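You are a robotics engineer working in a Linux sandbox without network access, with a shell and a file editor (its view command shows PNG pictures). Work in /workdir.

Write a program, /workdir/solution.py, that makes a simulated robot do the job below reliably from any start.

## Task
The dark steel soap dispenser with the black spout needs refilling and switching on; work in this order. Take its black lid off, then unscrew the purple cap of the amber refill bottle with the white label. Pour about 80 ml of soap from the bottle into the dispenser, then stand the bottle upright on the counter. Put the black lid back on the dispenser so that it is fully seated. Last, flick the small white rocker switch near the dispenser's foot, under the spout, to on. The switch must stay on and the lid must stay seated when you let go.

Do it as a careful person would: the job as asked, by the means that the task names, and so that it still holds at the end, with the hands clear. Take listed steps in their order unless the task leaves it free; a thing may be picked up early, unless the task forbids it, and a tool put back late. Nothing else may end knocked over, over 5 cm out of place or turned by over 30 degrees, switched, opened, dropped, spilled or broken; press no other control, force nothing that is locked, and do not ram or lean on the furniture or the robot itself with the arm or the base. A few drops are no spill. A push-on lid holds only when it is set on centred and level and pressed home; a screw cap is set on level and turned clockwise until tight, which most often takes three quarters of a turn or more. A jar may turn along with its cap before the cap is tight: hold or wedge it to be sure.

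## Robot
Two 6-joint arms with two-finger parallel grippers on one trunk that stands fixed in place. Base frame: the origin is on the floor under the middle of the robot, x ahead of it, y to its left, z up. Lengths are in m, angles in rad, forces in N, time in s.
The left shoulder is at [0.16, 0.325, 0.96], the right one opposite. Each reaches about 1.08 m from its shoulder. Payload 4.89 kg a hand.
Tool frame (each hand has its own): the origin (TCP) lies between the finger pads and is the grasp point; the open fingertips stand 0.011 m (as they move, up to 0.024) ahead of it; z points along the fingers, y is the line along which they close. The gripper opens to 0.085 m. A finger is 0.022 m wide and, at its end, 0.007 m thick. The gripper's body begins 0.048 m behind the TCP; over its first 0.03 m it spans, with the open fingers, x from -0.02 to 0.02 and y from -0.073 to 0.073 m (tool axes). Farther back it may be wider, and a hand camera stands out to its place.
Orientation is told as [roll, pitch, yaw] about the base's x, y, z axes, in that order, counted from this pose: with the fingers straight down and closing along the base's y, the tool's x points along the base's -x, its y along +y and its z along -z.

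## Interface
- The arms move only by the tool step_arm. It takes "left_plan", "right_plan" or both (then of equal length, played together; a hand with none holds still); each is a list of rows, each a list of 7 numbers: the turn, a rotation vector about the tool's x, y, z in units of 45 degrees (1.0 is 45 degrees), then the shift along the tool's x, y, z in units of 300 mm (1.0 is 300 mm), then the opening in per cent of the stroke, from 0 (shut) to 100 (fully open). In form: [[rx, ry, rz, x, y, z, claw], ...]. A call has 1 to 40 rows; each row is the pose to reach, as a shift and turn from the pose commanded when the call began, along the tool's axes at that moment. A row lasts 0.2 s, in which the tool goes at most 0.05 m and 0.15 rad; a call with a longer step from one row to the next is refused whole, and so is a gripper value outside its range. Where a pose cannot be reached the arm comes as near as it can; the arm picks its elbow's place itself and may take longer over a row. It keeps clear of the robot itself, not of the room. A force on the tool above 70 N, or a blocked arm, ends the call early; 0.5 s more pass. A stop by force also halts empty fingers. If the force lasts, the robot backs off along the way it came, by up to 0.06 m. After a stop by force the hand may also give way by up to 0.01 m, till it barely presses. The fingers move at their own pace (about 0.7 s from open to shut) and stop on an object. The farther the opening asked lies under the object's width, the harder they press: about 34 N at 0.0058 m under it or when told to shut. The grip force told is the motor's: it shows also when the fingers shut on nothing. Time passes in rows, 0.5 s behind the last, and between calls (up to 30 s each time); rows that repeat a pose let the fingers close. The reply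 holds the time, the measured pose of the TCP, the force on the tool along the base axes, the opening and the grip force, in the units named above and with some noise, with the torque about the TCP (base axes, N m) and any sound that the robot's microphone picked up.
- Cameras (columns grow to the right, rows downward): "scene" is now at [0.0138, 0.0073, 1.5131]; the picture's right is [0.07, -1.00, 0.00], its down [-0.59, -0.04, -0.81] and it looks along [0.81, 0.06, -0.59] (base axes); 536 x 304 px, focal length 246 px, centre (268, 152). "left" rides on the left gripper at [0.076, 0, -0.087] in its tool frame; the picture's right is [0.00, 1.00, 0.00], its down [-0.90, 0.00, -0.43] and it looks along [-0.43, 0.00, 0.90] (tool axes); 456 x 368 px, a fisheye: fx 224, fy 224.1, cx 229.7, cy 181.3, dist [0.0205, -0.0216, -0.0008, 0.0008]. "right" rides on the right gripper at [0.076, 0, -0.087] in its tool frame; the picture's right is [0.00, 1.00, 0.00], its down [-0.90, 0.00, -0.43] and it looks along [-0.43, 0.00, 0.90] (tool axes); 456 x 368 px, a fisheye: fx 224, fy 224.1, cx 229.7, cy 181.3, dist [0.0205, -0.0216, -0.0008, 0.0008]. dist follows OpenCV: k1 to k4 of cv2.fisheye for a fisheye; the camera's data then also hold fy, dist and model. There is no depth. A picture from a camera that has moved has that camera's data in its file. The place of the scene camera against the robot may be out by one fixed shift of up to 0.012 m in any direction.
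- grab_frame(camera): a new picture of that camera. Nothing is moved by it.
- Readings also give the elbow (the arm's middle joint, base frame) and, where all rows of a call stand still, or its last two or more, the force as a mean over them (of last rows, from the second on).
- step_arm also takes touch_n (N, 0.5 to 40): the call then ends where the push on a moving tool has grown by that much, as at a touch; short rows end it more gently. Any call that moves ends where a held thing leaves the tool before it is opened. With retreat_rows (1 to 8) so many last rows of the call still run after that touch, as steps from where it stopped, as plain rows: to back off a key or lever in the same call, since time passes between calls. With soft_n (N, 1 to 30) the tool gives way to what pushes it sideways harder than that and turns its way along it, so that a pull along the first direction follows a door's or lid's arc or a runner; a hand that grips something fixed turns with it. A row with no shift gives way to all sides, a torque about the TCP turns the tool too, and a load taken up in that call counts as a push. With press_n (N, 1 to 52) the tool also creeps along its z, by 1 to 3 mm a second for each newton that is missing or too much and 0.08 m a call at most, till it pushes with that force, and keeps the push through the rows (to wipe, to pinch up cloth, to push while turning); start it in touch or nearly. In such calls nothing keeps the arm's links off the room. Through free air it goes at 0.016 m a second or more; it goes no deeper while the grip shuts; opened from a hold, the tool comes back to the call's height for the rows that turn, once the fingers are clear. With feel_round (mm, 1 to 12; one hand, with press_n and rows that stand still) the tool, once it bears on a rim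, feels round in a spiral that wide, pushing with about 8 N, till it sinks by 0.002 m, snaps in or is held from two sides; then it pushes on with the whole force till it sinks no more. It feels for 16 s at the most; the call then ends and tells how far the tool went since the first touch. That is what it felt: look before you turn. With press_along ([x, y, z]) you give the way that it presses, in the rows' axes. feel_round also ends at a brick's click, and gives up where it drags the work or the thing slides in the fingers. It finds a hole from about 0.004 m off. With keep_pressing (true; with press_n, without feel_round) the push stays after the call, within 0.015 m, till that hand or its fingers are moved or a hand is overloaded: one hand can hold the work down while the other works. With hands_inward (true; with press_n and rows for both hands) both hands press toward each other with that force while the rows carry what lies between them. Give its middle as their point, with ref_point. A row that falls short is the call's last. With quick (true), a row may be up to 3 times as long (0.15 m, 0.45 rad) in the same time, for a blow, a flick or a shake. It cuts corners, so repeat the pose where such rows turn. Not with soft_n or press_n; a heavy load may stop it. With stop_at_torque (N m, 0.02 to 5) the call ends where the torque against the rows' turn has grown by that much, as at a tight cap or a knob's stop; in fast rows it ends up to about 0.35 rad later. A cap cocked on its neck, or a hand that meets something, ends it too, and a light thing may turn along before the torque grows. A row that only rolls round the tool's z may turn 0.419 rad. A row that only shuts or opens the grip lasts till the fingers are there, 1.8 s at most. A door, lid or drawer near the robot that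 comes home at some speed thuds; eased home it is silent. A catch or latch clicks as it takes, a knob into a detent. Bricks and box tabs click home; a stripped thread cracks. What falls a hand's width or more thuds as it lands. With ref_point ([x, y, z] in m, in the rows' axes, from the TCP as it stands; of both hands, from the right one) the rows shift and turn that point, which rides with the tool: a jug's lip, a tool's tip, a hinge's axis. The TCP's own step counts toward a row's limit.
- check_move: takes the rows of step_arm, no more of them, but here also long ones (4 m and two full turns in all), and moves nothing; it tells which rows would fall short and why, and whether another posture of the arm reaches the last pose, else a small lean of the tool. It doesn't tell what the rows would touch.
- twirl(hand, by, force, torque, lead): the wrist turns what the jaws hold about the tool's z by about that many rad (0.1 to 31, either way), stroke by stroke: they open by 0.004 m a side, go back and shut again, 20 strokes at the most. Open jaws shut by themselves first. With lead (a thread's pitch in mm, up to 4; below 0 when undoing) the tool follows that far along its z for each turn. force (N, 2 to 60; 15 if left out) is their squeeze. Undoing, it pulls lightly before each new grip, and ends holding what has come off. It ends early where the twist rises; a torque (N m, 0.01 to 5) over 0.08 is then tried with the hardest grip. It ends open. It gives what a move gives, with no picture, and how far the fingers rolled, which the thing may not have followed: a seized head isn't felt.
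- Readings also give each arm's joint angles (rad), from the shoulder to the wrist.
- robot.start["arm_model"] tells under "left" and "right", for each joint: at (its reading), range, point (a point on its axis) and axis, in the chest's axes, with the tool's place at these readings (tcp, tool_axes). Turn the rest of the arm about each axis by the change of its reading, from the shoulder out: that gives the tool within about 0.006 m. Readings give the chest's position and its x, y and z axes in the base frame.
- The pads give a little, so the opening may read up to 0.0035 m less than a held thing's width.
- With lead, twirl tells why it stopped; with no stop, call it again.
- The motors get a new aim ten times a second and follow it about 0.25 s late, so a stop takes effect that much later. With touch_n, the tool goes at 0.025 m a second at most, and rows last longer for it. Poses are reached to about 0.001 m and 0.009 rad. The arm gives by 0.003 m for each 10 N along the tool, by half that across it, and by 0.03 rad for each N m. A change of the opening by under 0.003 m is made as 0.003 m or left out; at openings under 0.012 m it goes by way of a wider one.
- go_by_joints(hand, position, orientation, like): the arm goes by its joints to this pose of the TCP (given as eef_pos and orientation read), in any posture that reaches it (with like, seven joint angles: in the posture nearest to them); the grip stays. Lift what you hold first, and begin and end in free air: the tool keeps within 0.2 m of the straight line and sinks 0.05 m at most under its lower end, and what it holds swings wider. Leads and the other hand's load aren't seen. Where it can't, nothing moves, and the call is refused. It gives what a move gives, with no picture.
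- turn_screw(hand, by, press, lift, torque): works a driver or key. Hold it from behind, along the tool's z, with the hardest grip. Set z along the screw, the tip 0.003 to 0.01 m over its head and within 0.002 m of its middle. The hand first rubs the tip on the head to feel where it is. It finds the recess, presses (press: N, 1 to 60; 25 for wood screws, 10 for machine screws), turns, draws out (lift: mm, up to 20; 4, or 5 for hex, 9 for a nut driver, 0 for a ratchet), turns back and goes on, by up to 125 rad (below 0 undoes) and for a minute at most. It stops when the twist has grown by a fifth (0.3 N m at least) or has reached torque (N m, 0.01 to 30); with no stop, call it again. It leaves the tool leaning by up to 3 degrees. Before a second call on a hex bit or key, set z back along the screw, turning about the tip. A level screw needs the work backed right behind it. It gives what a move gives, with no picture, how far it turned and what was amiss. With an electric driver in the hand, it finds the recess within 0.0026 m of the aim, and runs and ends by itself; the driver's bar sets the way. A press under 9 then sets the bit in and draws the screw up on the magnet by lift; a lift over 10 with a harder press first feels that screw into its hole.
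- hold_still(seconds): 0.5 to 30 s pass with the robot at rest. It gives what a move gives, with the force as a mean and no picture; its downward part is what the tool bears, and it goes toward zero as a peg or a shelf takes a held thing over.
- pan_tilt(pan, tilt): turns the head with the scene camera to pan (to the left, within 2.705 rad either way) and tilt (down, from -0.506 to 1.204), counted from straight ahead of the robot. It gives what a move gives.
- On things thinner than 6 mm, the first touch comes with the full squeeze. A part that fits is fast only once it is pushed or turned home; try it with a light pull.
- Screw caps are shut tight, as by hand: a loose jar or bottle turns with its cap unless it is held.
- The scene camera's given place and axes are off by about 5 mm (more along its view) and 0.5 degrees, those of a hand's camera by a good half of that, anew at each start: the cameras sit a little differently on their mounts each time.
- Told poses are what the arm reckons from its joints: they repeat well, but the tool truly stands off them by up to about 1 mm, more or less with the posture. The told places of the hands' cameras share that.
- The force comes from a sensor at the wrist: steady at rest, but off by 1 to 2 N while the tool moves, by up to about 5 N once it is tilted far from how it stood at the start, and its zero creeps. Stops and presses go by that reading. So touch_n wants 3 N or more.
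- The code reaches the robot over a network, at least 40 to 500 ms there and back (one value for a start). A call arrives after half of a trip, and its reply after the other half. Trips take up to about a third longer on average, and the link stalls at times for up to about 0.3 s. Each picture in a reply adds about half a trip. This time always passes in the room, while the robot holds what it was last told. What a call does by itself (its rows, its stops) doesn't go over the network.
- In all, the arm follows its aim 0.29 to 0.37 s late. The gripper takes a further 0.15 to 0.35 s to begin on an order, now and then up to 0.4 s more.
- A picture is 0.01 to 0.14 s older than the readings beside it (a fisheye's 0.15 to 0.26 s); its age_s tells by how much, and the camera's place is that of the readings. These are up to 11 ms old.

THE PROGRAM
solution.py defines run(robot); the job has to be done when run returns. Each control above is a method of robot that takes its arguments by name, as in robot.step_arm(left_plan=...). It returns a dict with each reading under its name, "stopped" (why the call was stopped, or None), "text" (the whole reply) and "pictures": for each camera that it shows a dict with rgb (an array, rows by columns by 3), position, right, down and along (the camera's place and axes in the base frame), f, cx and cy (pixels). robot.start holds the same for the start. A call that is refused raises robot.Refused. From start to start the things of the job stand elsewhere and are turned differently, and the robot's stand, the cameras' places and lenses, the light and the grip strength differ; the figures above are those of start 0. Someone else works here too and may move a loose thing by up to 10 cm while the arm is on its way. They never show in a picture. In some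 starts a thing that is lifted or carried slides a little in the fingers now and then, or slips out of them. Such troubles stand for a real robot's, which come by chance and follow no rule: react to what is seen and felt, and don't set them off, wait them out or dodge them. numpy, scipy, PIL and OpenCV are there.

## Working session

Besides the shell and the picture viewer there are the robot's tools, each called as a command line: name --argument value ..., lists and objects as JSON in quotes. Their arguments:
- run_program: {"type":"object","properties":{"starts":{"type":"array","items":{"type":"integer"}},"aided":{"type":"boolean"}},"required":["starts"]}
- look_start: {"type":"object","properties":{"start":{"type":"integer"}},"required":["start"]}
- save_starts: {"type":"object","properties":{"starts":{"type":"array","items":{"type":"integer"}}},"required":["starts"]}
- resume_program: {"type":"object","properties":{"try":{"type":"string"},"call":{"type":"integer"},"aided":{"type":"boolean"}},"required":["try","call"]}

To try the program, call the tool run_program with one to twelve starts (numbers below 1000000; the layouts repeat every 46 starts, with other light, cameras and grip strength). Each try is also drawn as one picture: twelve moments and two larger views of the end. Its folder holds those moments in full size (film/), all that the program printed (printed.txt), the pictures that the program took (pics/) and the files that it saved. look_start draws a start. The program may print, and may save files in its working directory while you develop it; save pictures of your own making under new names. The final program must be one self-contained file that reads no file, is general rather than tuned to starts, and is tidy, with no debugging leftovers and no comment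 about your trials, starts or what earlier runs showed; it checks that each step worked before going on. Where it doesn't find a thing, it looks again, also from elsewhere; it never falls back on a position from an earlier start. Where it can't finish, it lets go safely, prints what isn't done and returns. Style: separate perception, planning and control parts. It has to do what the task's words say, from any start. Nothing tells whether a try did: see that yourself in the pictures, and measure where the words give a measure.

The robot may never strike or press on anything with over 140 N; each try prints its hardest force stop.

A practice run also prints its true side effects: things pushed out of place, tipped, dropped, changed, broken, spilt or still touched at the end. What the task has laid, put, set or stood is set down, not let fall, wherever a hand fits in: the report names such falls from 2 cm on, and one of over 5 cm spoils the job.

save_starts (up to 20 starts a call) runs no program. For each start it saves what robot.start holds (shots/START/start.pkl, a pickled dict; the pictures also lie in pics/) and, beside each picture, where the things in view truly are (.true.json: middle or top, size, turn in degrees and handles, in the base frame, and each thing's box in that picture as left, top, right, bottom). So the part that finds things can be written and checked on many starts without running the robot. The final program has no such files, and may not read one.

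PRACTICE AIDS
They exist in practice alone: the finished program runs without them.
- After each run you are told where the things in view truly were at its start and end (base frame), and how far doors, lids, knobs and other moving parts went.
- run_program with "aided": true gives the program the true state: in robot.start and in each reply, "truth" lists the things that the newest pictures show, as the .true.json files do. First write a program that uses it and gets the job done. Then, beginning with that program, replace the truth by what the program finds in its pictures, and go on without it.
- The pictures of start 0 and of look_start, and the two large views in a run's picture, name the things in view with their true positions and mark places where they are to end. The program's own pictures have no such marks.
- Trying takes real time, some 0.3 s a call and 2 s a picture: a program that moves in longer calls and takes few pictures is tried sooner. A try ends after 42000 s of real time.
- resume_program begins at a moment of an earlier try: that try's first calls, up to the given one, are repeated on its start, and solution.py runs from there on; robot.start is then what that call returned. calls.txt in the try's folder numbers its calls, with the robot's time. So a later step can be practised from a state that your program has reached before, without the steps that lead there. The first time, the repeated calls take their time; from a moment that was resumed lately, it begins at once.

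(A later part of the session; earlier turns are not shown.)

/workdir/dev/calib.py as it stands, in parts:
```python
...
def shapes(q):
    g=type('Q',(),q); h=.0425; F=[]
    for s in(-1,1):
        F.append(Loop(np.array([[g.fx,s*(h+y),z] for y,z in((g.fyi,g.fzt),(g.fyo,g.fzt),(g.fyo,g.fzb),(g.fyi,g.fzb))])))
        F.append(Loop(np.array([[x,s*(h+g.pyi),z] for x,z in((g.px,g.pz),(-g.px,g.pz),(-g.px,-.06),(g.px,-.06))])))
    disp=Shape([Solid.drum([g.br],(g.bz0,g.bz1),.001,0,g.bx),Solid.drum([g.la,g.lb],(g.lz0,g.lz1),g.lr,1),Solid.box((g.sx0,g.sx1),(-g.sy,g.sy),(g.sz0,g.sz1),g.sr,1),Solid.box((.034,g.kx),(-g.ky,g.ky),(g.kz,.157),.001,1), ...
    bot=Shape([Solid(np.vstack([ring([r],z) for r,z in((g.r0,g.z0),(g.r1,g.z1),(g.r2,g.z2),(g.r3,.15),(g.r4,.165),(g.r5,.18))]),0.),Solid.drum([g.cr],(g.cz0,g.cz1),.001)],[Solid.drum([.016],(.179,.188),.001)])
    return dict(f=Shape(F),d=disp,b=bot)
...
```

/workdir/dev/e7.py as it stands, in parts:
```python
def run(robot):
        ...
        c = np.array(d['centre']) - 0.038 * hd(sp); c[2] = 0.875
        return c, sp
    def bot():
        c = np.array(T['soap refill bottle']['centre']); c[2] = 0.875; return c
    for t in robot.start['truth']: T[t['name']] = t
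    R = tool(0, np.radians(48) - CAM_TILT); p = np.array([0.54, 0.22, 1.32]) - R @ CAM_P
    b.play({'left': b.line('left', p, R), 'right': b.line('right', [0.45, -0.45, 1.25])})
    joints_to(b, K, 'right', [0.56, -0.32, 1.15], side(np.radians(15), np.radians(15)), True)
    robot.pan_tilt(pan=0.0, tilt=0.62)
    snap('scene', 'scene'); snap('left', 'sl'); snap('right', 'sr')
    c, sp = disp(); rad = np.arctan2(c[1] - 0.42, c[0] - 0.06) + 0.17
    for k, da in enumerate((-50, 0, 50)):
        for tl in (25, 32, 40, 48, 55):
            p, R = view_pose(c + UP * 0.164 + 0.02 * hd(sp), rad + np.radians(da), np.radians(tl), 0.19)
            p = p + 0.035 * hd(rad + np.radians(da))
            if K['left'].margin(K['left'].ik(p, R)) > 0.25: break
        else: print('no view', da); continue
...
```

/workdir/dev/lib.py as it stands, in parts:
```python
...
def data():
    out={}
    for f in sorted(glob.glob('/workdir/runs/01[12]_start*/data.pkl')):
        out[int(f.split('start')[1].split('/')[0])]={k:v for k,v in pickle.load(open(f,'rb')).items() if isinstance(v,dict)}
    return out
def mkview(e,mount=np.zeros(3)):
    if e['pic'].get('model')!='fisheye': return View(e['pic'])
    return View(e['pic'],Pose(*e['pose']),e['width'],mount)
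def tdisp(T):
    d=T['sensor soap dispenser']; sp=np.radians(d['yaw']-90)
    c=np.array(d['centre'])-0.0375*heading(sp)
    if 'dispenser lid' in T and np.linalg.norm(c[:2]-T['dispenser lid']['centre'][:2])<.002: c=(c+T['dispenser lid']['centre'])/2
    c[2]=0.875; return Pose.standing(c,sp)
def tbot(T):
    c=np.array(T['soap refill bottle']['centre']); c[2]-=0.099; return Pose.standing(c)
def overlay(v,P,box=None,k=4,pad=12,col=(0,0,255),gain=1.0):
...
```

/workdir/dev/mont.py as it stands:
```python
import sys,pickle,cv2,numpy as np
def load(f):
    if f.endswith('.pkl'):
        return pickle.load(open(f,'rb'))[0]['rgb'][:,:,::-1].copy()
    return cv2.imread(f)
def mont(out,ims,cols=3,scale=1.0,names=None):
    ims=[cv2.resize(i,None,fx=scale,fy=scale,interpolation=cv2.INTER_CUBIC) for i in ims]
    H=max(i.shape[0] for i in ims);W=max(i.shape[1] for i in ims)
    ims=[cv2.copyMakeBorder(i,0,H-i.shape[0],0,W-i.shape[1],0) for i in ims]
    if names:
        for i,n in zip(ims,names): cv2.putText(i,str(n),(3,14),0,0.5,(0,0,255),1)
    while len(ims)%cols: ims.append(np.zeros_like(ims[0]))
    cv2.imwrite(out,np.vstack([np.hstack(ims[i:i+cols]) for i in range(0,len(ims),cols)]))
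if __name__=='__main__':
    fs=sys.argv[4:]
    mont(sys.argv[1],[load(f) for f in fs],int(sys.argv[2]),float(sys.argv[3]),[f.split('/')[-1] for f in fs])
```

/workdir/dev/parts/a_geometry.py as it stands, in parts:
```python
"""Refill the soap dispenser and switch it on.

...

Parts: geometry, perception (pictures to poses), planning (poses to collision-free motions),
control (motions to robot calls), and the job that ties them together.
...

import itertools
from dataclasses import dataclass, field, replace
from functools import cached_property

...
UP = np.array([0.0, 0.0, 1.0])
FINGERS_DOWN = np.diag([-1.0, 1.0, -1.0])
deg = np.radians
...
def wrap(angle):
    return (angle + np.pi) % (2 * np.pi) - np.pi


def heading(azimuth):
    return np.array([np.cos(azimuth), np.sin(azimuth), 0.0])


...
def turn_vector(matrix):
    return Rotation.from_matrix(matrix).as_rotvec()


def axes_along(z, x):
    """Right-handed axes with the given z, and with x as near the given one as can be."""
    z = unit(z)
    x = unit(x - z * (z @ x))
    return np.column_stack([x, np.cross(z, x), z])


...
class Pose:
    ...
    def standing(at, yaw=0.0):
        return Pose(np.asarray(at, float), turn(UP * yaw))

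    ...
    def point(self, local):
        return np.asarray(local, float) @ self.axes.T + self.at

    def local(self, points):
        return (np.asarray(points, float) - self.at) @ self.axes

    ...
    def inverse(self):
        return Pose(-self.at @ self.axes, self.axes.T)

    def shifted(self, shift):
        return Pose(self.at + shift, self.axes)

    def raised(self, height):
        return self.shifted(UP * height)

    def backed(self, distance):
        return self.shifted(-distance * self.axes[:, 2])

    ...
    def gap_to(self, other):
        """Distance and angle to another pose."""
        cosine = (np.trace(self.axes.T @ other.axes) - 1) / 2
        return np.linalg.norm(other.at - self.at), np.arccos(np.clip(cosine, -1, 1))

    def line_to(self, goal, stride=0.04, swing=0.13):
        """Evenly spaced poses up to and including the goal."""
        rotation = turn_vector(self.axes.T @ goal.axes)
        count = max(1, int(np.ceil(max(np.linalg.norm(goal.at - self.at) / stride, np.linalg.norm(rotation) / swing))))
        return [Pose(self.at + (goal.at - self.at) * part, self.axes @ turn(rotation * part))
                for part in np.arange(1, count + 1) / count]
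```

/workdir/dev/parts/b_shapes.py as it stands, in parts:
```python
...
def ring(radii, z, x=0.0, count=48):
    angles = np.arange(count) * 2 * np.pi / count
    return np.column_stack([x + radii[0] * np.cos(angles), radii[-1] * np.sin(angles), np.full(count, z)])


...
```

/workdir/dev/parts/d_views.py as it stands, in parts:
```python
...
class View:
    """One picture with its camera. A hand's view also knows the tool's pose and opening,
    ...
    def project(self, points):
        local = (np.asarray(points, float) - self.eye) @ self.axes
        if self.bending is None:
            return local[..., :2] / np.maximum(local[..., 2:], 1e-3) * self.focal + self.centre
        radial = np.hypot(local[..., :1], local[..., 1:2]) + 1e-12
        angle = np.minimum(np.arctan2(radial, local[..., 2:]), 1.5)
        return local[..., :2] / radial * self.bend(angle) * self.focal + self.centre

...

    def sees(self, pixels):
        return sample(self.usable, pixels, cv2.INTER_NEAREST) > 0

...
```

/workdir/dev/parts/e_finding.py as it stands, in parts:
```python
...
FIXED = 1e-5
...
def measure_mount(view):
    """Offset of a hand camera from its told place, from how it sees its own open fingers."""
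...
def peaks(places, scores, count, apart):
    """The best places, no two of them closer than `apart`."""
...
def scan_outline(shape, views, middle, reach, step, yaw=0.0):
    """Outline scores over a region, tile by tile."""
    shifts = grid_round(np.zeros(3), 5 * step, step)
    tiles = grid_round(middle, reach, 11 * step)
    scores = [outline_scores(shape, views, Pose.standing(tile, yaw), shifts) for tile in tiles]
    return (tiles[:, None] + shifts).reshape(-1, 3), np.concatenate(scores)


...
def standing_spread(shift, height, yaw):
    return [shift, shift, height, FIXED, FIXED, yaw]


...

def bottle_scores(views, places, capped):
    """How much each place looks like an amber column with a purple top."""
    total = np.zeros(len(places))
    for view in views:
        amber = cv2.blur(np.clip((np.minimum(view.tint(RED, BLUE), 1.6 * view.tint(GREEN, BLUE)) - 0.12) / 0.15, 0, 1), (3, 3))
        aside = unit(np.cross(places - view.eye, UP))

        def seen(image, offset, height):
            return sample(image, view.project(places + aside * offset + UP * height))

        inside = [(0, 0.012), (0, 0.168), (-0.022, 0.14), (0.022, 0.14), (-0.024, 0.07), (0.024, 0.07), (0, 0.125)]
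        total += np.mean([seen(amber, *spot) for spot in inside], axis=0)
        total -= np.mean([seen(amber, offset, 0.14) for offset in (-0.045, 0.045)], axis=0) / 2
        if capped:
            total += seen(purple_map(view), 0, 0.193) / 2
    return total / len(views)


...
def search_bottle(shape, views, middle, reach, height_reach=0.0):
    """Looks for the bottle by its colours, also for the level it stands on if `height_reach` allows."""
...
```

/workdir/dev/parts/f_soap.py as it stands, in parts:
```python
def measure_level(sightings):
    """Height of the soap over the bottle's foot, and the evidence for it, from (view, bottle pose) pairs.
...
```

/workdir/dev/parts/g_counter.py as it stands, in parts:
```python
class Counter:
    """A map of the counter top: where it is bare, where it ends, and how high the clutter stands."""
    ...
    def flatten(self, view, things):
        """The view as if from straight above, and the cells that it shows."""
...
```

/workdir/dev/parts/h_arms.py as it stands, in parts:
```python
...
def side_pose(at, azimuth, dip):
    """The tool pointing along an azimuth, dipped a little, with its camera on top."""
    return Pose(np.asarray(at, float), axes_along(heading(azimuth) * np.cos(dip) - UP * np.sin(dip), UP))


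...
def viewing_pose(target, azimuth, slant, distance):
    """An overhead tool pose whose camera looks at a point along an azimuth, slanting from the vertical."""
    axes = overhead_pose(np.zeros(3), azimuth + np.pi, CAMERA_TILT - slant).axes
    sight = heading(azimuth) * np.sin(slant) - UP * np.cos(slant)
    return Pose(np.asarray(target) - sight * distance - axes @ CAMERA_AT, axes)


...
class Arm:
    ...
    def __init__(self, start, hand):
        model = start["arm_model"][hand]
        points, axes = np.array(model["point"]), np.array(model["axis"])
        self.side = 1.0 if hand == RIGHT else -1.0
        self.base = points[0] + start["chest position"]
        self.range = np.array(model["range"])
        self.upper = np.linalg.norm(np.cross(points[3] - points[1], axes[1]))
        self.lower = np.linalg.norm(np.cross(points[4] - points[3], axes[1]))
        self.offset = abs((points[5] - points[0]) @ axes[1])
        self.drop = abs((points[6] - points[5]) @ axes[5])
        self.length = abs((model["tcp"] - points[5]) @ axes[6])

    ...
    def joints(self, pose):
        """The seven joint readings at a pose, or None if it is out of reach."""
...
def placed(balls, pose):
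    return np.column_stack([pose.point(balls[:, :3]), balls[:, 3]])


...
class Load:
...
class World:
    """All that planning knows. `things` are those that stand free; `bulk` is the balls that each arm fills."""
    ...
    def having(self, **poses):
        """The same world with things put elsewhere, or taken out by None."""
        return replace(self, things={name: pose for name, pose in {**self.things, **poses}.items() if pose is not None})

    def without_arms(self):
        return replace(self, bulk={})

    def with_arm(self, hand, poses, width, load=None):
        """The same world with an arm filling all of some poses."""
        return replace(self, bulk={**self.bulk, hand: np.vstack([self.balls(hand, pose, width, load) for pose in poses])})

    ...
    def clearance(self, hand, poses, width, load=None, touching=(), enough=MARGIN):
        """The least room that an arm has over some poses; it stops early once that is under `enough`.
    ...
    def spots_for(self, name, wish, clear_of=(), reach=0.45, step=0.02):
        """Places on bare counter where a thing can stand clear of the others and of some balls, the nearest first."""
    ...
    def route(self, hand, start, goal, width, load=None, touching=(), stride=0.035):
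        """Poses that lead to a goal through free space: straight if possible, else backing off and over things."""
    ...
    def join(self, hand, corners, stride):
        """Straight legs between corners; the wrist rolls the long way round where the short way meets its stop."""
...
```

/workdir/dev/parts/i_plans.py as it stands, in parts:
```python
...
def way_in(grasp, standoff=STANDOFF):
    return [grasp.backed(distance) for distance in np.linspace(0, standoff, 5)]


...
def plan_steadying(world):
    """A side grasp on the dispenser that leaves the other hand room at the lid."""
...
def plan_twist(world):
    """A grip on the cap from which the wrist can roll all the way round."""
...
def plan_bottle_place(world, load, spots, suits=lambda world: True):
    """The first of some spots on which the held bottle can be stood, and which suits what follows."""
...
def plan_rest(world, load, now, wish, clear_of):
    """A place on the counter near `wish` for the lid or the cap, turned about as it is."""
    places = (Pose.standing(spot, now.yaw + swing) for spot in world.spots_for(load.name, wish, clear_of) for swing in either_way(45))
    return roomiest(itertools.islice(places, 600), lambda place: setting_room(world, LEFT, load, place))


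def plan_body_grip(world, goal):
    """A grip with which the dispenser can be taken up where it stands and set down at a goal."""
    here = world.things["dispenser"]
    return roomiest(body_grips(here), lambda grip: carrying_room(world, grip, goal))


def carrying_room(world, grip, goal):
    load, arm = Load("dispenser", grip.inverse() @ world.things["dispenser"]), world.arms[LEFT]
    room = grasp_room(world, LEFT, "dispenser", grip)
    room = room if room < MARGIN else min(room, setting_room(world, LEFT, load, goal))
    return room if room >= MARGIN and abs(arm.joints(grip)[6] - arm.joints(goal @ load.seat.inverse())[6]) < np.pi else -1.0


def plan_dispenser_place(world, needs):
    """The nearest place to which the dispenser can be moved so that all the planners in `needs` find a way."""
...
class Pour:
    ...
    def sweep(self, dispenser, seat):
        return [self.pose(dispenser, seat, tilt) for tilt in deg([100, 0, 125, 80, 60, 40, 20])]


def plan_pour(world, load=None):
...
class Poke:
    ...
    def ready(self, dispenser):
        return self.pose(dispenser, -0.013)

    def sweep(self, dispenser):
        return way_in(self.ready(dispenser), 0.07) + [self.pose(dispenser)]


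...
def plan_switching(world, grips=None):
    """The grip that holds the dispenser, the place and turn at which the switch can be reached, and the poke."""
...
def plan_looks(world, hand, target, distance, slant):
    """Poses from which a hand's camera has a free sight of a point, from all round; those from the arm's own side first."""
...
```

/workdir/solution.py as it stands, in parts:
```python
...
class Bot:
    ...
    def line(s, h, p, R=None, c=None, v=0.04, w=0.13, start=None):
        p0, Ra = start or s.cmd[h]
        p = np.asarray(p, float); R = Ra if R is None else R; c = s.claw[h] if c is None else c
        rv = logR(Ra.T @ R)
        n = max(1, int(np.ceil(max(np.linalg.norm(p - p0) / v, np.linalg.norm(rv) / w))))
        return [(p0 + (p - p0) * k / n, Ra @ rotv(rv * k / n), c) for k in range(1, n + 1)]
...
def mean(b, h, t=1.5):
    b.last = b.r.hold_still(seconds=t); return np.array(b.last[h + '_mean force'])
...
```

```bash
cd /workdir/dev; cat > parts/j_control.py <<'E'


# ======================================================================================
# Control: robot calls
# ======================================================================================

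class Setback(Exception):
    """Something did not go as planned; the step has to start over."""


def require(result, trouble):
    if not result:
        raise Setback(trouble)
    return result


class Driver:
    """Turns poses into rows, and replies into poses, forces, sounds and views."""

    def __init__(self, robot):
        self.robot, self.reading, self.sounds = robot, robot.start, set()
        self.opening = {hand: self.width(hand) for hand in OTHER}
        self.mounts = {hand: measure_mount(View(robot.start["pictures"][hand], self.pose(hand), self.width(hand))) for hand in OTHER}

    def call(self, control, **arguments):
        try:
            self.reading = getattr(self.robot, control)(**arguments)
        except self.robot.Refused as refusal:
            raise Setback(f"{control} was refused: {refusal}") from refusal
        self.sounds.update(word for line in self.reading["text"].splitlines() if line.startswith("heard") for word in re.findall(r"\w+", line))
        return self.reading

    def pose(self, hand):
        angles = self.reading[f"{hand}_orientation"]
        return Pose(np.array(self.reading[f"{hand}_eef_pos"], float), Rotation.from_euler("xyz", angles).as_matrix() @ FINGERS_DOWN)

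    def width(self, hand):
        return self.reading[f"{hand}_gripper_width"]

    def force(self, hand):
        return np.array(self.reading[f"{hand}_wrist_force"], float)

    def wait(self, seconds):
        self.call("hold_still", seconds=seconds)

    def play(self, hand, poses, **options):
        """Runs one call through some poses and tells whether it got to their end."""
        start, claw = self.pose(hand), float(np.clip(100 * self.opening[hand] / WIDE_OPEN, 0, 100))
        rows = [[*(turn_vector(start.axes.T @ pose.axes) / deg(45)).tolist(), *(start.local(pose.at) / 0.3).tolist(), claw] for pose in poses]
        return not self.call("step_arm", **{f"{hand}_plan": rows}, **options)["stopped"]

    def follow(self, hand, path, **options):
        """Goes along a path through free space."""
        for first in range(0, len(path), 38):
            poses = self.pose(hand).line_to(path[first]) + path[first + 1:first + 38]
            require(self.play(hand, (poses + poses[-1:])[-40:], **options), f"the {hand} hand was stopped: {self.reading['stopped']}")
            distance, angle = self.pose(hand).gap_to(poses[-1])
            require(distance < 0.012 and angle < 0.08, f"the {hand} hand fell short of its goal")

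    def move(self, hand, goal, stride=0.025, **options):
        self.follow(hand, self.pose(hand).line_to(goal, stride), **options)

    def push(self, hand, shift, stride=0.002, **options):
        """A short straight move that may meet something; tells whether it was stopped."""
        poses = self.pose(hand).line_to(self.pose(hand).shifted(shift), stride)
        return not self.play(hand, poses + poses[-1:], **options)

    def grip(self, hand, opening):
        """Sets the opening and gives the width that the fingers come to."""
        self.opening[hand] = opening
        self.play(hand, [self.pose(hand)] * 3)
        return self.width(hand)

    def go_by_joints(self, hand, pose, joints):
        angles = Rotation.from_matrix(pose.axes @ FINGERS_DOWN).as_euler("xyz")
        self.call("go_by_joints", hand=hand, position=pose.at.tolist(), orientation=angles.tolist(), like=joints.tolist())

    def view(self, camera):
        picture = self.robot.grab_frame(camera=camera)["pictures"][camera]
        return View(picture, self.pose(camera), self.width(camera), self.mounts[camera]) if camera in OTHER else View(picture)
E
cat > parts/k_scene.py <<'E'


# ======================================================================================
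# Control: keeping track of the things
# ======================================================================================

WORKSPACE, WORKSPACE_REACH = np.array([0.8, 0.0, 0.88]), (0.33, 0.65)
SURVEY_POSES = {  # the last of each is where the hand waits
    LEFT: [viewing_pose((0.56, -0.05, 1.34), 0.0, deg(45), 0.0), viewing_pose((0.52, 0.34, 1.32), deg(-10), deg(48), 0.0)],
    RIGHT: [side_pose((0.58, -0.50, 1.18), deg(30), deg(18)), side_pose((0.54, -0.40, 1.15), deg(15), deg(15))],
}
FOUND, CERTAIN = 0.36, 0.5  # outline scores


class Scene:
    """Where the things are: those that stand free, and those in the hands."""

    def __init__(self, driver, arms):
        self.driver, self.arms = driver, arms
        self.shapes = {"dispenser": CLOSED_DISPENSER, "bottle": CAPPED_BOTTLE, "lid": LID, "cap": CAP}
        self.places, self.loads, self.counter = {}, {LEFT: None, RIGHT: None}, None
        self.seen_in = {}  # the latest views of each thing since it last moved

    def carried(self, hand):
        """The hand's load, unless that stands on the counter."""
        load = self.loads[hand]
        return load if load and load.name not in self.places else None

    @property
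    def world(self):
        world = World(self.arms, self.counter, dict(self.places))
        for hand in OTHER:
            world = world.with_arm(hand, [self.driver.pose(hand)], self.driver.width(hand), self.carried(hand))
        return world

    def view(self, camera, target):
        """A new view without the parts of the other arms that are nearer than a target."""
        view = self.driver.view(camera)
        for hand, balls in self.world.bulk.items():
            if hand != camera:
                view.blank_balls(balls[np.linalg.norm(balls[:, :3] - view.eye, axis=1) < np.linalg.norm(target - view.eye)])
        return view

    def put(self, name, place):
        self.places[name], self.seen_in[name] = place, []

    def search(self, name, views, middle, reach):
        if name == "bottle":
            return search_bottle(self.shapes[name], views, middle, reach)
        return (search_dispenser if name == "dispenser" else search_lid)(self.shapes[name], views, middle, reach)

    def survey(self, views):
        """Finds the bottle, the counter that it stands on, and the dispenser."""
        bottle = search_bottle(self.shapes["bottle"], views, WORKSPACE, WORKSPACE_REACH, 0.12)
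        require(bottle.score >= FOUND, "the bottle is not in sight")
        dispenser = self.search("dispenser", views, np.r_[WORKSPACE[:2], bottle.pose.at[2]], WORKSPACE_REACH)
        require(dispenser.score >= FOUND, "the dispenser is not in sight")
        found = {"bottle": bottle.pose, "dispenser": dispenser.pose}
        self.counter = Counter(views, np.mean([pose.at[2] for pose in found.values()]), [(self.shapes[name], pose) for name, pose in found.items()])
        for name, pose in found.items():
            self.put(name, pose)

    def track(self, name, hand):
        """Looks at a standing thing with a hand's camera: where it was, and round about if it is not there."""
        before, shape = self.places[name], self.shapes[name]
        yaw = FIXED if name in ("bottle", "cap") else 0.1
        view = self.view(hand, before.at + UP * 0.1)
        match = fit_outline(shape, [view], before, standing_spread(0.006, 0.001, yaw), (9, 6, 4, 3, 2, 2))
        if match.score < CERTAIN:
            views = [view] + [self.view(camera, before.at) for camera in ("scene", OTHER[hand])]
            for guess in (self.search(name, chosen, before.at, 0.13).pose for chosen in (views, views[:1])):
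                other = fit_outline(shape, [view], guess, standing_spread(0.006, 0.001, yaw), (9, 6, 4, 3, 2, 2))
                match = other if other.score > match.score + 0.03 and other.shown > 0.25 else match
        require(match.score >= FOUND, f"the {name} is not where it was")
        distance, angle = before.gap_to(match.pose)
        self.seen_in[name] = (self.seen_in[name][-2:] if distance < 0.004 and angle < 0.1 else []) + [view]
        self.places[name] = fit_outline(shape, self.seen_in[name], match.pose, standing_spread(0.004, 0.002, yaw), (3, 2, 2)).pose
        return self.places[name]

    def check_load(self, hand):
        """Looks how the load sits between the pads, where it may have slid or tilted."""
        load, tool = self.loads[hand], self.driver.pose(hand)
        require(abs(self.driver.width(hand) - GRIP_WIDTH[load.name]) < 0.008, f"the {load.name} is not in the hand")
        spread = [0.004, 0.0005, 0.003, FIXED, 0.05, 0.05 if load.name in ("lid", "dispenser") else FIXED]
        match = fit_outline(self.shapes[load.name], [self.driver.view(hand)], tool @ load.seat, spread, (14, 9, 6, 4, 3, 2), tool.axes)
        if match.score >= FOUND:
            self.loads[hand] = Load(load.name, tool.inverse() @ match.pose)
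        return self.loads[hand]


# ======================================================================================
# Control: handling
# ======================================================================================

class Hands:
    """Travelling, grasping, carrying and setting down, each checked as it goes."""

    def __init__(self, driver, scene):
        self.driver, self.scene = driver, scene

    def travel(self, hand, goal, touching=()):
        load = self.scene.carried(hand)
        path = self.scene.world.route(hand, self.driver.pose(hand), goal, self.driver.width(hand), load, touching, 0.02 if load else 0.035)
        self.driver.follow(hand, require(path, f"the {hand} hand has no free way")[1:] or [goal])

    def park(self, hand):
        self.travel(hand, SURVEY_POSES[hand][-1])

    def approach(self, hand, name, plan, standoff=STANDOFF):
        """Brings the open fingers round a standing thing. It is looked at before each stretch of the way,
        and the grasp is planned anew if it has moved."""
        for _ in range(4):
            planned_for, grasp = self.scene.places[name], require(plan(self.scene.world), f"there is no room to reach the {name}")
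            relative = planned_for.inverse() @ grasp
            lookout = grasp.backed(1.7 * standoff).raised(0.4 * standoff)
            far = self.driver.pose(hand).gap_to(grasp)[0] > 2 * standoff and self.scene.world.clearance(hand, [lookout], WIDE_OPEN) >= AMPLE
            for stage in [None] * far + [1.0, 0.5, 0.0]:
                goal = lookout if stage is None else (self.scene.places[name] @ relative).backed(stage * standoff)
                if stage in (None, 1.0):
                    self.travel(hand, goal)
                else:
                    self.driver.move(hand, goal, 0.01, touch_n=8)
                distance, angle = planned_for.gap_to(self.scene.track(name, hand))
                if distance > 0.015 or angle > 0.2:
                    self.driver.move(hand, goal if stage is None else goal.backed((1 - stage) * standoff))
                    break
            else:
                self.driver.move(hand, self.scene.places[name] @ relative, 0.004, touch_n=8)
                return
        raise Setback(f"the {name} does not stay where it is")

    def close(self, hand, name, place):
        width = self.driver.grip(hand, 0.0)
        self.scene.loads[hand] = Load(name, self.driver.pose(hand).inverse() @ place)
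        require(abs(width - GRIP_WIDTH[name]) < 0.006, f"the fingers did not close on the {name}")

    def grasp(self, hand, name, plan):
        if not self.scene.loads[hand]:
            self.approach(hand, name, plan)
            self.close(hand, name, self.scene.places[name])

    def lift(self, hand):
        """Takes the load just off the counter; things are carried low, so that a slip does no harm."""
        if not self.scene.carried(hand):
            self.driver.move(hand, self.driver.pose(hand).raised(LIFT), 0.004)
            del self.scene.places[self.scene.loads[hand].name]
        return self.scene.check_load(hand)

    def set_down(self, hand, place):
        """Carries the load to a place and lowers it until the counter bears it; the grip stays."""
        name = self.lift(hand).name
        for _ in range(2):
            self.travel(hand, (place @ self.scene.loads[hand].seat.inverse()).raised(LIFT), [name])
            if max((self.driver.pose(hand) @ self.scene.check_load(hand).seat).gap_to(place.raised(LIFT)) * np.array([1, 0.1])) < 0.004:
                break
        require(self.driver.push(hand, -UP * (LIFT + 0.012), 0.0012, touch_n=3.5), f"the {name} did not meet the counter")
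        rests = self.driver.pose(hand) @ self.scene.loads[hand].seat
        self.scene.put(name, Pose.standing(np.r_[rests.at[:2], place.at[2]], 0.0 if name in ("bottle", "cap") else rests.yaw))

    def release(self, hand, standoff=STANDOFF):
        self.driver.grip(hand, WIDE_OPEN)
        self.scene.loads[hand] = None
        self.driver.move(hand, self.driver.pose(hand).backed(standoff), 0.015)

    def bear_down(self, hand, newtons):
        """Presses the load down with about so much force; the arm's give serves as the spring."""
        for _ in range(4):
            missing = newtons - self.driver.force(hand)[2]
            if abs(missing) < 0.15 * newtons + 1:
                break
            self.driver.push(hand, -UP * np.clip(missing * 0.0003, -0.006, 0.004))
E
cat > parts/l_job.py <<'E'


# ======================================================================================
# The job
# ======================================================================================

WANTED_ML = 80.0


class Job:
    def __init__(self, robot):
        self.driver = Driver(robot)
        self.scene = Scene(self.driver, {hand: Arm(robot.start, hand) for hand in OTHER})
        self.hands = Hands(self.driver, self.scene)
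        self.first_view = View(robot.start["pictures"]["scene"])
        self.moved, self.turned = np.zeros(3), 0.0  # what the robot itself has done to the dispenser's place
        self.bottle_home = self.soap_at_first = None

    @property
    def dispenser_home(self):
        here = self.scene.places["dispenser"]
        return Pose.standing(here.at - self.moved, here.yaw - self.turned)

    def reserved(self):
        """Balls over the place that the dispenser goes back to."""
        return placed(CARRIED["dispenser"], self.dispenser_home)

    def look_round(self):
        driver, views = self.driver, []
        driver.call("pan_tilt", pan=0.0, tilt=0.62)
        driver.move(RIGHT, Pose(np.array([0.45, -0.45, 1.25]), FINGERS_DOWN), 0.04)
        driver.go_by_joints(RIGHT, SURVEY_POSES[RIGHT][0], self.scene.arms[RIGHT].joints(SURVEY_POSES[RIGHT][0]))
        for hand in (LEFT, RIGHT):
            for pose in SURVEY_POSES[hand]:
                driver.move(hand, pose, 0.04)
                views.append(self.scene.view(hand, WORKSPACE))
        self.scene.survey(views + [self.scene.view("scene", WORKSPACE)])
        self.bottle_home = self.scene.places["bottle"].at

    def carry_dispenser(self, place):
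        before = self.scene.places["dispenser"]
        self.hands.set_down(LEFT, place)
        self.moved = self.moved + self.scene.places["dispenser"].at - before.at
        self.turned = wrap(self.turned + self.scene.places["dispenser"].yaw - before.yaw)

    def move_dispenser(self, place):
        self.hands.grasp(LEFT, "dispenser", lambda world: plan_body_grip(world, place))
        self.carry_dispenser(place)
        self.hands.release(LEFT)

    def move_bottle(self, wish, suits, clear_of):
        self.hands.grasp(RIGHT, "bottle", plan_bottle_grasp)
        world, load = self.scene.world, self.scene.loads[RIGHT]
        place = plan_bottle_place(world, load, world.spots_for("bottle", wish, clear_of), suits)
        self.hands.set_down(RIGHT, require(place, "there is no place for the bottle"))

    def bring_within_reach(self, *needs):
        """Moves the dispenser if, and only as far as, the planners in `needs` cannot find a way otherwise."""
        world = self.scene.world.without_arms()
        if not all(need(world.having(bottle=None)) for need in needs):
            self.move_dispenser(require(plan_dispenser_place(world, needs), "the dispenser is out of reach"))
            self.hands.park(LEFT)

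    def take_lid_off(self):
        scene, hands, driver = self.scene, self.hands, self.driver
        self.bring_within_reach(plan_steadying, plan_pour)
        if not plan_steadying(scene.world):
            hold = plan_steadying(scene.world.having(bottle=None))
            swept = scene.world.with_arm(RIGHT, way_in(hold), WIDE_OPEN).bulk[RIGHT]
            self.move_bottle(scene.places["bottle"].at, lambda world: True, np.vstack([swept, self.reserved()]))
            hands.release(RIGHT)
        hands.grasp(RIGHT, "dispenser", plan_steadying)
        hands.approach(LEFT, "dispenser", plan_lid_pull)
        hands.close(LEFT, "lid", scene.places["dispenser"] @ LID_SEAT)
        driver.push(LEFT, UP * 0.035, 0.0015)
        load = scene.check_load(LEFT)
        require(abs(driver.force(LEFT)[2]) < 4, "the lid does not come off")
        scene.shapes["dispenser"] = OPEN_DISPENSER
        wish = scene.places["dispenser"].at + 0.16 * heading(deg(100))
        place = plan_rest(scene.world, load, driver.pose(LEFT) @ load.seat, wish, self.reserved())
        hands.set_down(LEFT, require(place, "there is no place for the lid"))
        hands.release(LEFT)
        scene.track("lid", LEFT)
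        hands.release(RIGHT)
        hands.park(LEFT)

    def unscrew_cap(self):
        scene, hands, driver = self.scene, self.hands, self.driver
        hands.grasp(RIGHT, "bottle", plan_bottle_grasp)
        if not plan_twist(scene.world):
            self.move_bottle(scene.places["bottle"].at, plan_twist, ())
        hands.approach(LEFT, "bottle", plan_twist, CAP_STANDOFF)
        for _ in range(3):
            if "still held" in driver.call("twirl", hand=LEFT, by=-7, force=30, torque=2, lead=-3)["text"]:
                break
        hands.close(LEFT, "cap", Pose(driver.pose(LEFT).at - UP * (CAP_GRIP_HEIGHT - CAP_BOTTOM)))
        driver.move(LEFT, driver.pose(LEFT).raised(0.03), 0.004, touch_n=8)
        scene.shapes["bottle"] = OPEN_BOTTLE
        load = scene.check_load(LEFT)
        wish = scene.places["bottle"].at + 0.12 * heading(deg(90))
        place = plan_rest(scene.world, load, driver.pose(LEFT) @ load.seat, wish, self.reserved())
        hands.set_down(LEFT, require(place, "there is no place for the cap"))
        hands.release(LEFT)

    def gauge_soap(self, hand):
        """Millilitres in the standing bottle, from one side after another until the level shows clearly."""
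        sightings = []
        for pose in plan_looks(self.scene.world, hand, self.scene.places["bottle"].at + UP * 0.05, 0.24, deg(58))[:3]:
            self.hands.travel(hand, pose)
            place = self.scene.track("bottle", hand)
            sightings.append((self.scene.seen_in["bottle"][-1], place))
        return measure_level(sightings) if sightings else None

    def pour_soap(self):
        scene, hands, driver = self.scene, self.hands, self.driver
        print("level", self.gauge_soap(LEFT))
        hands.grasp(RIGHT, "bottle", plan_bottle_grasp)
        pour = require(plan_pour(scene.world, scene.loads[RIGHT]), "there is no room to pour")
        dispenser, seat = scene.places["dispenser"], scene.loads[RIGHT].seat
        busy = scene.world.with_arm(RIGHT, pour.sweep(dispenser, seat) + [driver.pose(RIGHT)], GRIP_WIDTH["bottle"], scene.loads[RIGHT])
        hands.travel(LEFT, require(plan_looks(busy, LEFT, dispenser.at + UP * 0.13, 0.3, deg(45)), "there is no view of the dispenser")[0])
        scene.track("dispenser", LEFT)
        hands.lift(RIGHT)
        hands.travel(RIGHT, pour.pose(scene.places["dispenser"], scene.loads[RIGHT].seat, 0.0))
        self.tilt(pour, 0, 70)
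        self.tilt(pour, 70, 108)
        driver.wait(8)
        self.tilt(pour, 108, 80)
        driver.wait(2)
        self.tilt(pour, 80, 0)

    def tilt(self, pour, start, end):
        seat, dispenser = self.scene.check_load(RIGHT).seat, self.scene.track("dispenser", LEFT)
        tilts = deg(np.linspace(start, end, int(abs(end - start) / 4) + 2))
        self.driver.follow(RIGHT, [pour.pose(dispenser, seat, tilt) for tilt in tilts])

    def stand_bottle(self):
        scene = self.scene
        switching = plan_switching(scene.world.having(bottle=None))
        keep = [self.reserved(), np.array([(*scene.places["dispenser"].at, 0.14)])]
        if switching:
            keep.append(scene.world.with_arm(RIGHT, switching[2].sweep(switching[1]), 0.0).bulk[RIGHT])
        self.move_bottle(self.bottle_home, lambda world: True, np.vstack(keep))
        self.hands.release(RIGHT)
        print("level", self.gauge_soap(RIGHT))
        self.hands.park(RIGHT)

    def seat_lid(self):
        scene, hands, driver = self.scene, self.hands, self.driver
        hands.grasp(LEFT, "lid", plan_lid_pick)
        hands.lift(LEFT)
        scene.put("dispenser", scene.places["dispenser"])
        for height in (0.09, 0.04):
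            hands.travel(LEFT, (scene.places["dispenser"] @ LID_SEAT @ scene.loads[LEFT].seat.inverse()).raised(height))
            scene.track("dispenser", LEFT)
        seat = scene.check_load(LEFT).seat
        for offset in [np.zeros(3), *ring([0.003], 0.0, count=6)]:
            goal = scene.places["dispenser"] @ LID_SEAT.shifted(offset) @ seat.inverse()
            driver.move(LEFT, goal.raised(0.012), 0.008)
            driver.move(LEFT, goal.raised(0.007), 0.008)
            require(driver.push(LEFT, -UP * 0.018, 0.0012, touch_n=4), "the lid did not meet the rim")
            driver.sounds.clear()
            for newtons in (18, 28, 40):
                hands.bear_down(LEFT, newtons)
                if "snap" in driver.sounds:
                    break
            if "snap" in driver.sounds:
                break
        require("snap" in driver.sounds, "the lid does not snap on")
        hands.bear_down(LEFT, 3)
        scene.shapes["dispenser"] = CLOSED_DISPENSER
        hands.release(LEFT)

    def switch_on(self):
        scene, hands, driver = self.scene, self.hands, self.driver
        hands.grasp(LEFT, "dispenser", lambda world: require(plan_switching(world), "the switch is out of reach")[0])
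        _, place, poke = require(plan_switching(scene.world, [driver.pose(LEFT)]), "the switch is out of reach")
        if max(place.gap_to(scene.places["dispenser"])) > 0.001:
            self.carry_dispenser(place)
        driver.grip(RIGHT, 0.0)
        driver.sounds.clear()
        hands.bear_down(LEFT, 12)
        hands.travel(RIGHT, poke.ready(scene.places["dispenser"]).backed(0.07))
        dispenser = scene.track("dispenser", RIGHT)
        driver.move(RIGHT, poke.ready(dispenser), 0.01, touch_n=6)
        driver.push(RIGHT, poke.pose(dispenser, 0.012).at - driver.pose(RIGHT).at, 0.001, touch_n=10)
        driver.move(RIGHT, poke.ready(dispenser), 0.008)
        driver.move(RIGHT, poke.ready(dispenser).backed(0.09))
        hands.bear_down(LEFT, 3)
        require("click" in driver.sounds, "the switch did not click")
        hands.park(RIGHT)

    def put_dispenser_back(self):
        if np.linalg.norm(self.moved) > 0.015 or abs(self.turned) > deg(8):
            if self.scene.loads[LEFT] and carrying_room(self.scene.world, self.driver.pose(LEFT), self.dispenser_home) < MARGIN:
                self.hands.release(LEFT)
            self.move_dispenser(self.dispenser_home)
        if self.scene.loads[LEFT]:
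            self.hands.release(LEFT)
        self.hands.park(LEFT)

    def steps(self):
        return [self.look_round, self.take_lid_off, self.unscrew_cap, self.pour_soap, self.stand_bottle, self.seat_lid,
                self.switch_on, self.put_dispenser_back]


def run(robot):
    job = Job(robot)
    for step in job.steps():
        step()
E
python3 - <<'E'
p='/workdir/dev/parts/a_geometry.py'; s=open(p).read()
s=s.replace("import itertools\n","import itertools\nimport re\n"); open(p,'w').write(s)
p='/workdir/dev/parts/d_views.py'; s=open(p).read()
s=s.replace('''    def sees(self, pixels):''','''    def blank_balls(self, balls):
        for *centre, radius in balls:
            offset = np.array(centre) - self.eye
            if offset @ self.axes[:, 2] > radius:
                rim = Pose(np.array(centre), axes_along(offset, self.axes[:, 0])).point(ring([radius], 0.0, count=16))
                cv2.fillPoly(self.usable, [np.round(self.project(rim)).astype(np.int32)], 0)

    def sees(self, pixels):'''); open(p,'w').write(s)
p='/workdir/dev/parts/e_finding.py'; s=open(p).read()
s=s.replace('''def bottle_scores(''','''def search_lid(shape, views, middle, reach):
    """Looks for the dark oval on the counter."""
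    step = min(0.005, 0.012 * min(np.linalg.norm(view.eye - middle) for view in views))
    guesses = []
    for yaw in deg(np.arange(0, 180, 30)):
        places, scores = scan_outline(shape, views, middle, reach, step, yaw)
        guesses += [Pose.standing(place, yaw) for place in peaks(places, scores, 2, 0.02)]
    matches = [fit_outline(shape, views, guess, standing_spread(0.006, 0.001, 0.3), (5, 3, 2, 2)) for guess in guesses]
    return max(matches, key=lambda match: match.score * np.sqrt(match.shown))


def bottle_scores('''); open(p,'w').write(s)
E
cat > wrap.py <<'E'


# ---------------- dev wrapper ----------------
import pickle as _pk, traceback as _tb, time as _tm, os as _os
_LOG = open('log.txt', 'w')
_T = {}; _VIEWS = []; _ST = {'n': 0, 't': 0}
def log(*a):
    _LOG.write(f"[{_ST['n']} {_ST['t']:.0f}] " + ' '.join(str(x) for x in a) + '\n'); _LOG.flush()
def _r(v, k=1000, d=1): return np.round(np.asarray(v, float) * k, d).tolist()
_NAMES = {'dispenser': 'sensor soap dispenser', 'bottle': 'soap refill bottle', 'lid': 'dispenser lid'}
class _Proxy:
    def __init__(s, robot):
        s.r = robot; s.Refused = robot.Refused; s.start = robot.start; s.note(robot.start)
    def note(s, reply):
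        for t in reply.get('truth') or []:
            old = _T.get(t['name'])
            if old and 'centre' in t and np.linalg.norm(np.subtract(t['centre'], old['centre'])) > 0.003 and t['name'] not in _ST.get('held', ()):
                log('   moved', t['name'], _r(np.subtract(t['centre'], old['centre']), d=0), t.get('yaw'), old.get('yaw'))
            _T[t['name']] = t
        _ST['fresh'] = [t['name'] for t in reply.get('truth') or []]
    def __getattr__(s, name):
        def f(**kw):
            _ST['n'] += 1
            reply = getattr(s.r, name)(**kw); s.note(reply); _ST['t'] = reply.get('time', _ST['t'])
            ex = [l for l in reply['text'].split('\n') if l.startswith(('heard',))]
            if reply.get('stopped') or ex or name == 'twirl': log('   ', name, str(reply.get('stopped'))[:90], ex, reply['text'].split('\n')[0][:200] if name == 'twirl' else '')
            return reply
        return f
def _true(name):
    key = _NAMES.get(name) or next((k for k in _T if 'cap' in k), None)
    t = _T.get(key)
    if not t: return None
    c = np.array(t['centre'], float)
    if name == 'dispenser':
        yaw = np.radians(t['yaw'] - 90); c = c - 0.0375 * heading(yaw); c[2] -= 0.086
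        return Pose.standing(c, yaw)
    return Pose.standing(c - UP * {'bottle': 0.099, 'lid': 0.007, 'cap': 0.008}[name], np.radians(t.get('yaw', 0) - 90))
def _err(name, pose):
    t = _true(name)
    if t is None: return ''
    mid = {'bottle': 0.099}.get(name, 0)
    return f"err {_r(pose.point(UP * mid) - t.at - UP * mid)} yaw {_r(wrap(pose.yaw - t.yaw), 57.3) if name in ('dispenser', 'lid') else ''} lean {_r(pose.lean, 57.3)}"
_fit = fit_outline
def fit_outline(*a, **k):
    m = _fit(*a, **k); _ST['fit'] = m; return m
_view = Driver.view
def _v(self, camera):
    v = _view(self, camera)
    _VIEWS.append(dict(n=_ST['n'], camera=camera, tool=v.tool and (v.tool.at, v.tool.axes), width=v.width, mount=self.mounts.get(camera), truth=dict(_T), step=_ST.get('step'), pic=_ST['pic']))
    return v
_vi = View.__init__
def _vinit(self, picture, *a, **k):
    _ST['pic'] = dict(picture); _vi(self, picture, *a, **k)
View.__init__ = _vinit
Driver.view = _v
def _hook(cls, name, after):
    f = getattr(cls, name)
    def g(self, *a, **k):
        t0 = _tm.process_time()
        try: r = f(self, *a, **k)
        except Setback as e:
            log(name, a[:2], 'SETBACK', e, 'score', _r(_ST['fit'].score, 1, 2)); raise
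        after(self, r, _tm.process_time() - t0, *a, **k); return r
    setattr(cls, name, g)
def _tag(*t):
    if _VIEWS: _VIEWS[-1].setdefault('tags', []).append(t)
def _tracked(s, r, dt, name, hand, *a, **k):
    log('track', name, hand, f"v{len(_VIEWS) - 1} s {_ST['fit'].score:.2f} sh {_ST['fit'].shown:.2f}", _err(name, r), f'{dt:.1f}s' if dt > 1 else ''); _tag('track', name, r.at, r.axes)
_hook(Scene, 'track', _tracked)
def _checked(s, r, dt, hand, *a, **k):
    p = s.driver.pose(hand) @ r.seat; _ST['held'] = (_NAMES.get(r.name), )
    log('load', r.name, f"v{len(_VIEWS) - 1} s {_ST['fit'].score:.2f} sh {_ST['fit'].shown:.2f} w {s.driver.width(hand)}", _err(r.name, p), 'seat', _r(r.seat.at)); _tag('load', r.name, p.at, p.axes)
_hook(Scene, 'check_load', _checked)
_hook(Scene, 'survey', lambda s, r, dt, *a, **k: log('survey', [(n, _err(n, p)) for n, p in s.places.items()], f'{dt:.1f}s'))
_hook(Hands, 'set_down', lambda s, r, dt, hand, place, *a, **k: log('set down', hand, _r(place.at, 1, 3), _r(place.yaw, 57.3, 0), 'F', _r(s.driver.force(hand), 1), f'{dt:.1f}s'))
_hook(Hands, 'close', lambda s, r, dt, hand, name, *a, **k: log('close', hand, name, s.driver.width(hand), 'z', _r(s.driver.pose(hand).axes[:, 2], 1, 2), 'x', _r(s.driver.pose(hand).axes[:, 0], 1, 2), 'F', _r(s.driver.force(hand), 1)))
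_hook(Hands, 'bear_down', lambda s, r, dt, hand, n, *a, **k: log('bear', n, _r(s.driver.force(hand), 1), _r(s.driver.pose(hand).at[2])))
_hook(Hands, 'release', lambda s, r, dt, *a, **k: _ST.update(held=()))
_hook(Hands, 'travel', lambda s, r, dt, hand, *a, **k: dt > 2 and log('travel', hand, f'{dt:.1f}s'))
def _state(job):
    s = job.scene; P = lambda p: (p.at, p.axes)
    return dict(start={k: v for k, v in job.driver.robot.start.items() if k in ('arm_model', 'chest position')}, mounts=job.driver.mounts, opening=job.driver.opening,
                places={n: P(p) for n, p in s.places.items()}, loads={h: l and (l.name, P(l.seat)) for h, l in s.loads.items()},
                counter=s.counter and dict(s.counter.__dict__), shapes={n: next(k for k, v in globals().items() if v is sh and k.isupper()) for n, sh in s.shapes.items()},
                job={k: v for k, v in job.__dict__.items() if isinstance(v, (float, int, np.ndarray, type(None)))}, tools={h: P(job.driver.pose(h)) for h in OTHER})
_steps = Job.steps
def _dsteps(job):
    def wrapped(step):
        def g():
            _ST['step'] = step.__name__; log('==', step.__name__); _ST.setdefault('states', []).append((_ST['n'], step.__name__, _state(job)))
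            try: return step()
            except Setback as e:
                log('SETBACK', e); _ST['states'].append((_ST['n'], 'setback', _state(job))); raise
        g.__name__ = step.__name__; g.__doc__ = step.__doc__
        return g
    return [wrapped(s) for s in _steps(job)][_ST.get('skip', 0):]
Job.steps = _dsteps
_run = run
def run(robot):
    try: _run(_Proxy(robot))
    except Exception: print(_tb.format_exc()[-500:]); log(_tb.format_exc())
    finally: _pk.dump(dict(views=_VIEWS, states=_ST.get('states')), open('data.pkl', 'wb'))
E
cat > build.sh <<'E'
#!/bin/bash
# build.sh [extra files]: parts (+ dev files) -> solution.py
cd /workdir/dev; cat parts/*.py "$@" > /workdir/solution.py; python3 -m py_compile /workdir/solution.py && wc -l /workdir/solution.py
E
chmod +x build.sh; ./build.sh wrap.py
cat > /tmp/t.py <<'E'
exec(open('/workdir/dev/lib.py').read())
D=data()
for st,d in D.items():
    s=pickle.load(open(f'/workdir/shots/{st}/start.pkl','rb')); arms={h:Arm(s,h) for h in OTHER}
    views=[mkview(d[k]) for k in ('scene','sl','sr')]+[View(s['pictures']['scene'])]
    T=d['sr']['truth']; T={**d['scene']['truth'],**d['sl']['truth'],**T}
    disp,bot=tdisp(T),tbot(T)
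    C=Counter(views,.875,[(CLOSED_DISPENSER,disp),(CAPPED_BOTTLE,bot)])
    W=World(arms,C,dict(dispenser=disp,bottle=bot)); out=[]
    def tm(f,*a):
        t=time.time(); r=f(*a); out.append(f'{f.__name__[5:]}:{"ok" if r else "NO"} {time.time()-t:.1f}'); return r
    a=tm(plan_steadying,W); b=tm(plan_pour,W)
    if not (b and plan_steadying(W.having(bottle=None))):
        p=tm(plan_dispenser_place,W,(plan_steadying,plan_pour))
        if p: out.append(str(np.round(p.at-disp.at,2))+str(round(np.degrees(wrap(p.yaw-disp.yaw))))); W=W.having(dispenser=p)
    g=tm(plan_bottle_grasp,W); load=Load('bottle',g.inverse()@bot)
    p=tm(plan_bottle_place,W,load,W.spots_for('bottle',bot.at),plan_twist); out.append(str(p and p.at[:2].round(2)))
    sw=tm(plan_switching,W.having(bottle=None))
    if sw: out.append(f'{np.round(sw[1].at-W.things["dispenser"].at,2)[:2]} {np.degrees(wrap(sw[1].yaw-W.things["dispenser"].yaw)):.0f} {np.degrees(sw[2].angle):.0f}')
    print(st,*out)
E
python3 /tmp/t.py
```

```text
1709 /workdir/solution.py
0 steadying:ok 0.0 pour:ok 0.0 bottle_grasp:ok 0.0 bottle_place:ok 0.1 [ 0.72 -0.03] switching:ok 0.0 [0. 0.] 0 -68
25 steadying:NO 0.0 pour:NO 0.0 dispenser_place:ok 0.4 [-0.12 -0.03  0.  ]-45 bottle_grasp:ok 0.0 bottle_place:ok 0.1 [0.77 0.03] switching:ok 0.1 [0. 0.] 0 -68
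8 steadying:NO 0.0 pour:ok 0.0 bottle_grasp:ok 0.0 bottle_place:ok 0.1 [ 0.72 -0.03] switching:ok 0.1 [0. 0.] 15 -58
1 steadying:ok 0.0 pour:ok 0.0 bottle_grasp:ok 0.0 bottle_place:ok 0.0 [ 0.74 -0.02] switching:ok 0.0 [0. 0.] 0 -68
13 steadying:ok 0.0 pour:ok 0.0 bottle_grasp:ok 0.0 bottle_place:ok 0.0 [0.77 0.04] switching:ok 0.1 [0. 0.] 60 78
16 steadying:ok 0.0 pour:ok 0.0 bottle_grasp:ok 0.0 bottle_place:ok 0.0 [ 0.7  -0.07] switching:ok 0.1 [0. 0.] 45 68
2 steadying:NO 0.0 pour:NO 0.0 dispenser_place:ok 0.4 [-0.06  0.09  0.  ]45 bottle_grasp:ok 0.0 bottle_place:ok 0.0 [ 0.67 -0.06] switching:ok 0.0 [0. 0.] 0 -68
21 steadying:NO 0.0 pour:ok 0.0 dispenser_place:NO 16.1 bottle_grasp:ok 0.0 bottle_place:ok 0.0 [ 0.71 -0.01] switching:NO 2.8
27 steadying:ok 0.0 pour:ok 0.0 bottle_grasp:ok 0.0 bottle_place:ok 0.0 [ 0.64 -0.13] switching:ok 0.1 [0. 0.] -30 -78
31 steadying:NO 0.0 pour:ok 0.0 dispenser_place:NO 14.5 bottle_grasp:ok 0.0 bottle_place:ok 0.1 [0.77 0.04] switching:NO 2.5
34 steadying:NO 0.0 pour:NO 0.0 dispenser_place:NO 11.2 bottle_grasp:ok 0.0 bottle_place:ok 0.1 [0.75 0.24] switching:NO 2.5
4 steadying:ok 0.0 pour:ok 0.0 bottle_grasp:ok 0.0 bottle_place:ok 0.1 [ 0.66 -0.12] switching:ok 0.0 [0. 0.] 0 68
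5 steadying:NO 0.0 pour:NO 0.0 dispenser_place:ok 0.3 [-0.03 -0.06  0.  ]0 bottle_grasp:ok 0.0 bottle_place:ok 0.0 [ 0.74 -0.  ] switching:ok 0.1 [0. 0.] 15 -68
7 steadying:ok 0.1 pour:ok 0.0 bottle_grasp:ok 0.0 bottle_place:ok 0.1 [ 0.68 -0.1 ] switching:ok 0.0 [0. 0.] 0 68
9 steadying:NO 0.0 pour:ok 0.0 bottle_grasp:ok 0.0 bottle_place:ok 0.1 [ 0.72 -0.03] switching:ok 0.1 [0. 0.] 75 68
```

```bash
cd /workdir/dev; wc -l parts/*; cat > /tmp/t.py <<'E'
exec(open('/workdir/dev/lib.py').read())
D=data(); ims=[]
for st in (2,21,31,34):
    d=D[st]; s=pickle.load(open(f'/workdir/shots/{st}/start.pkl','rb'))
    views=[mkview(d[k]) for k in ('scene','sl','sr')]+[View(s['pictures']['scene'])]
    T=d['sr']['truth']; T={**d['scene']['truth'],**d['sl']['truth'],**T}
    disp,bot=tdisp(T),tbot(T); th=[(CLOSED_DISPENSER,disp),(CAPPED_BOTTLE,bot)]
    C=Counter(views,.875,th)
    row=[cv2.applyColorMap(np.clip((C.top+.02)*750,0,255).astype(np.uint8),cv2.COLORMAP_JET)]
    for v in views[:3]:
        im,kn=C.flatten(v,th); row.append(np.clip(im*kn[...,None]*1.5,0,255).astype(np.uint8)[...,::-1])
    ims.append(np.hstack([cv2.resize(r[40:150,80:280][::-1,::-1],None,fx=2,fy=2,interpolation=cv2.INTER_NEAREST) for r in row]))
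cv2.imwrite('/workdir/v/m.png',np.vstack(ims))
E
python3 /tmp/t.py
```

```text
  117 parts/a_geometry.py
   94 parts/b_shapes.py
   55 parts/c_things.py
  163 parts/d_views.py
  127 parts/e_finding.py
   22 parts/f_soap.py
   94 parts/g_counter.py
  250 parts/h_arms.py
  224 parts/i_plans.py
   80 parts/j_control.py
  171 parts/k_scene.py
  210 parts/l_job.py
 1607 total
```

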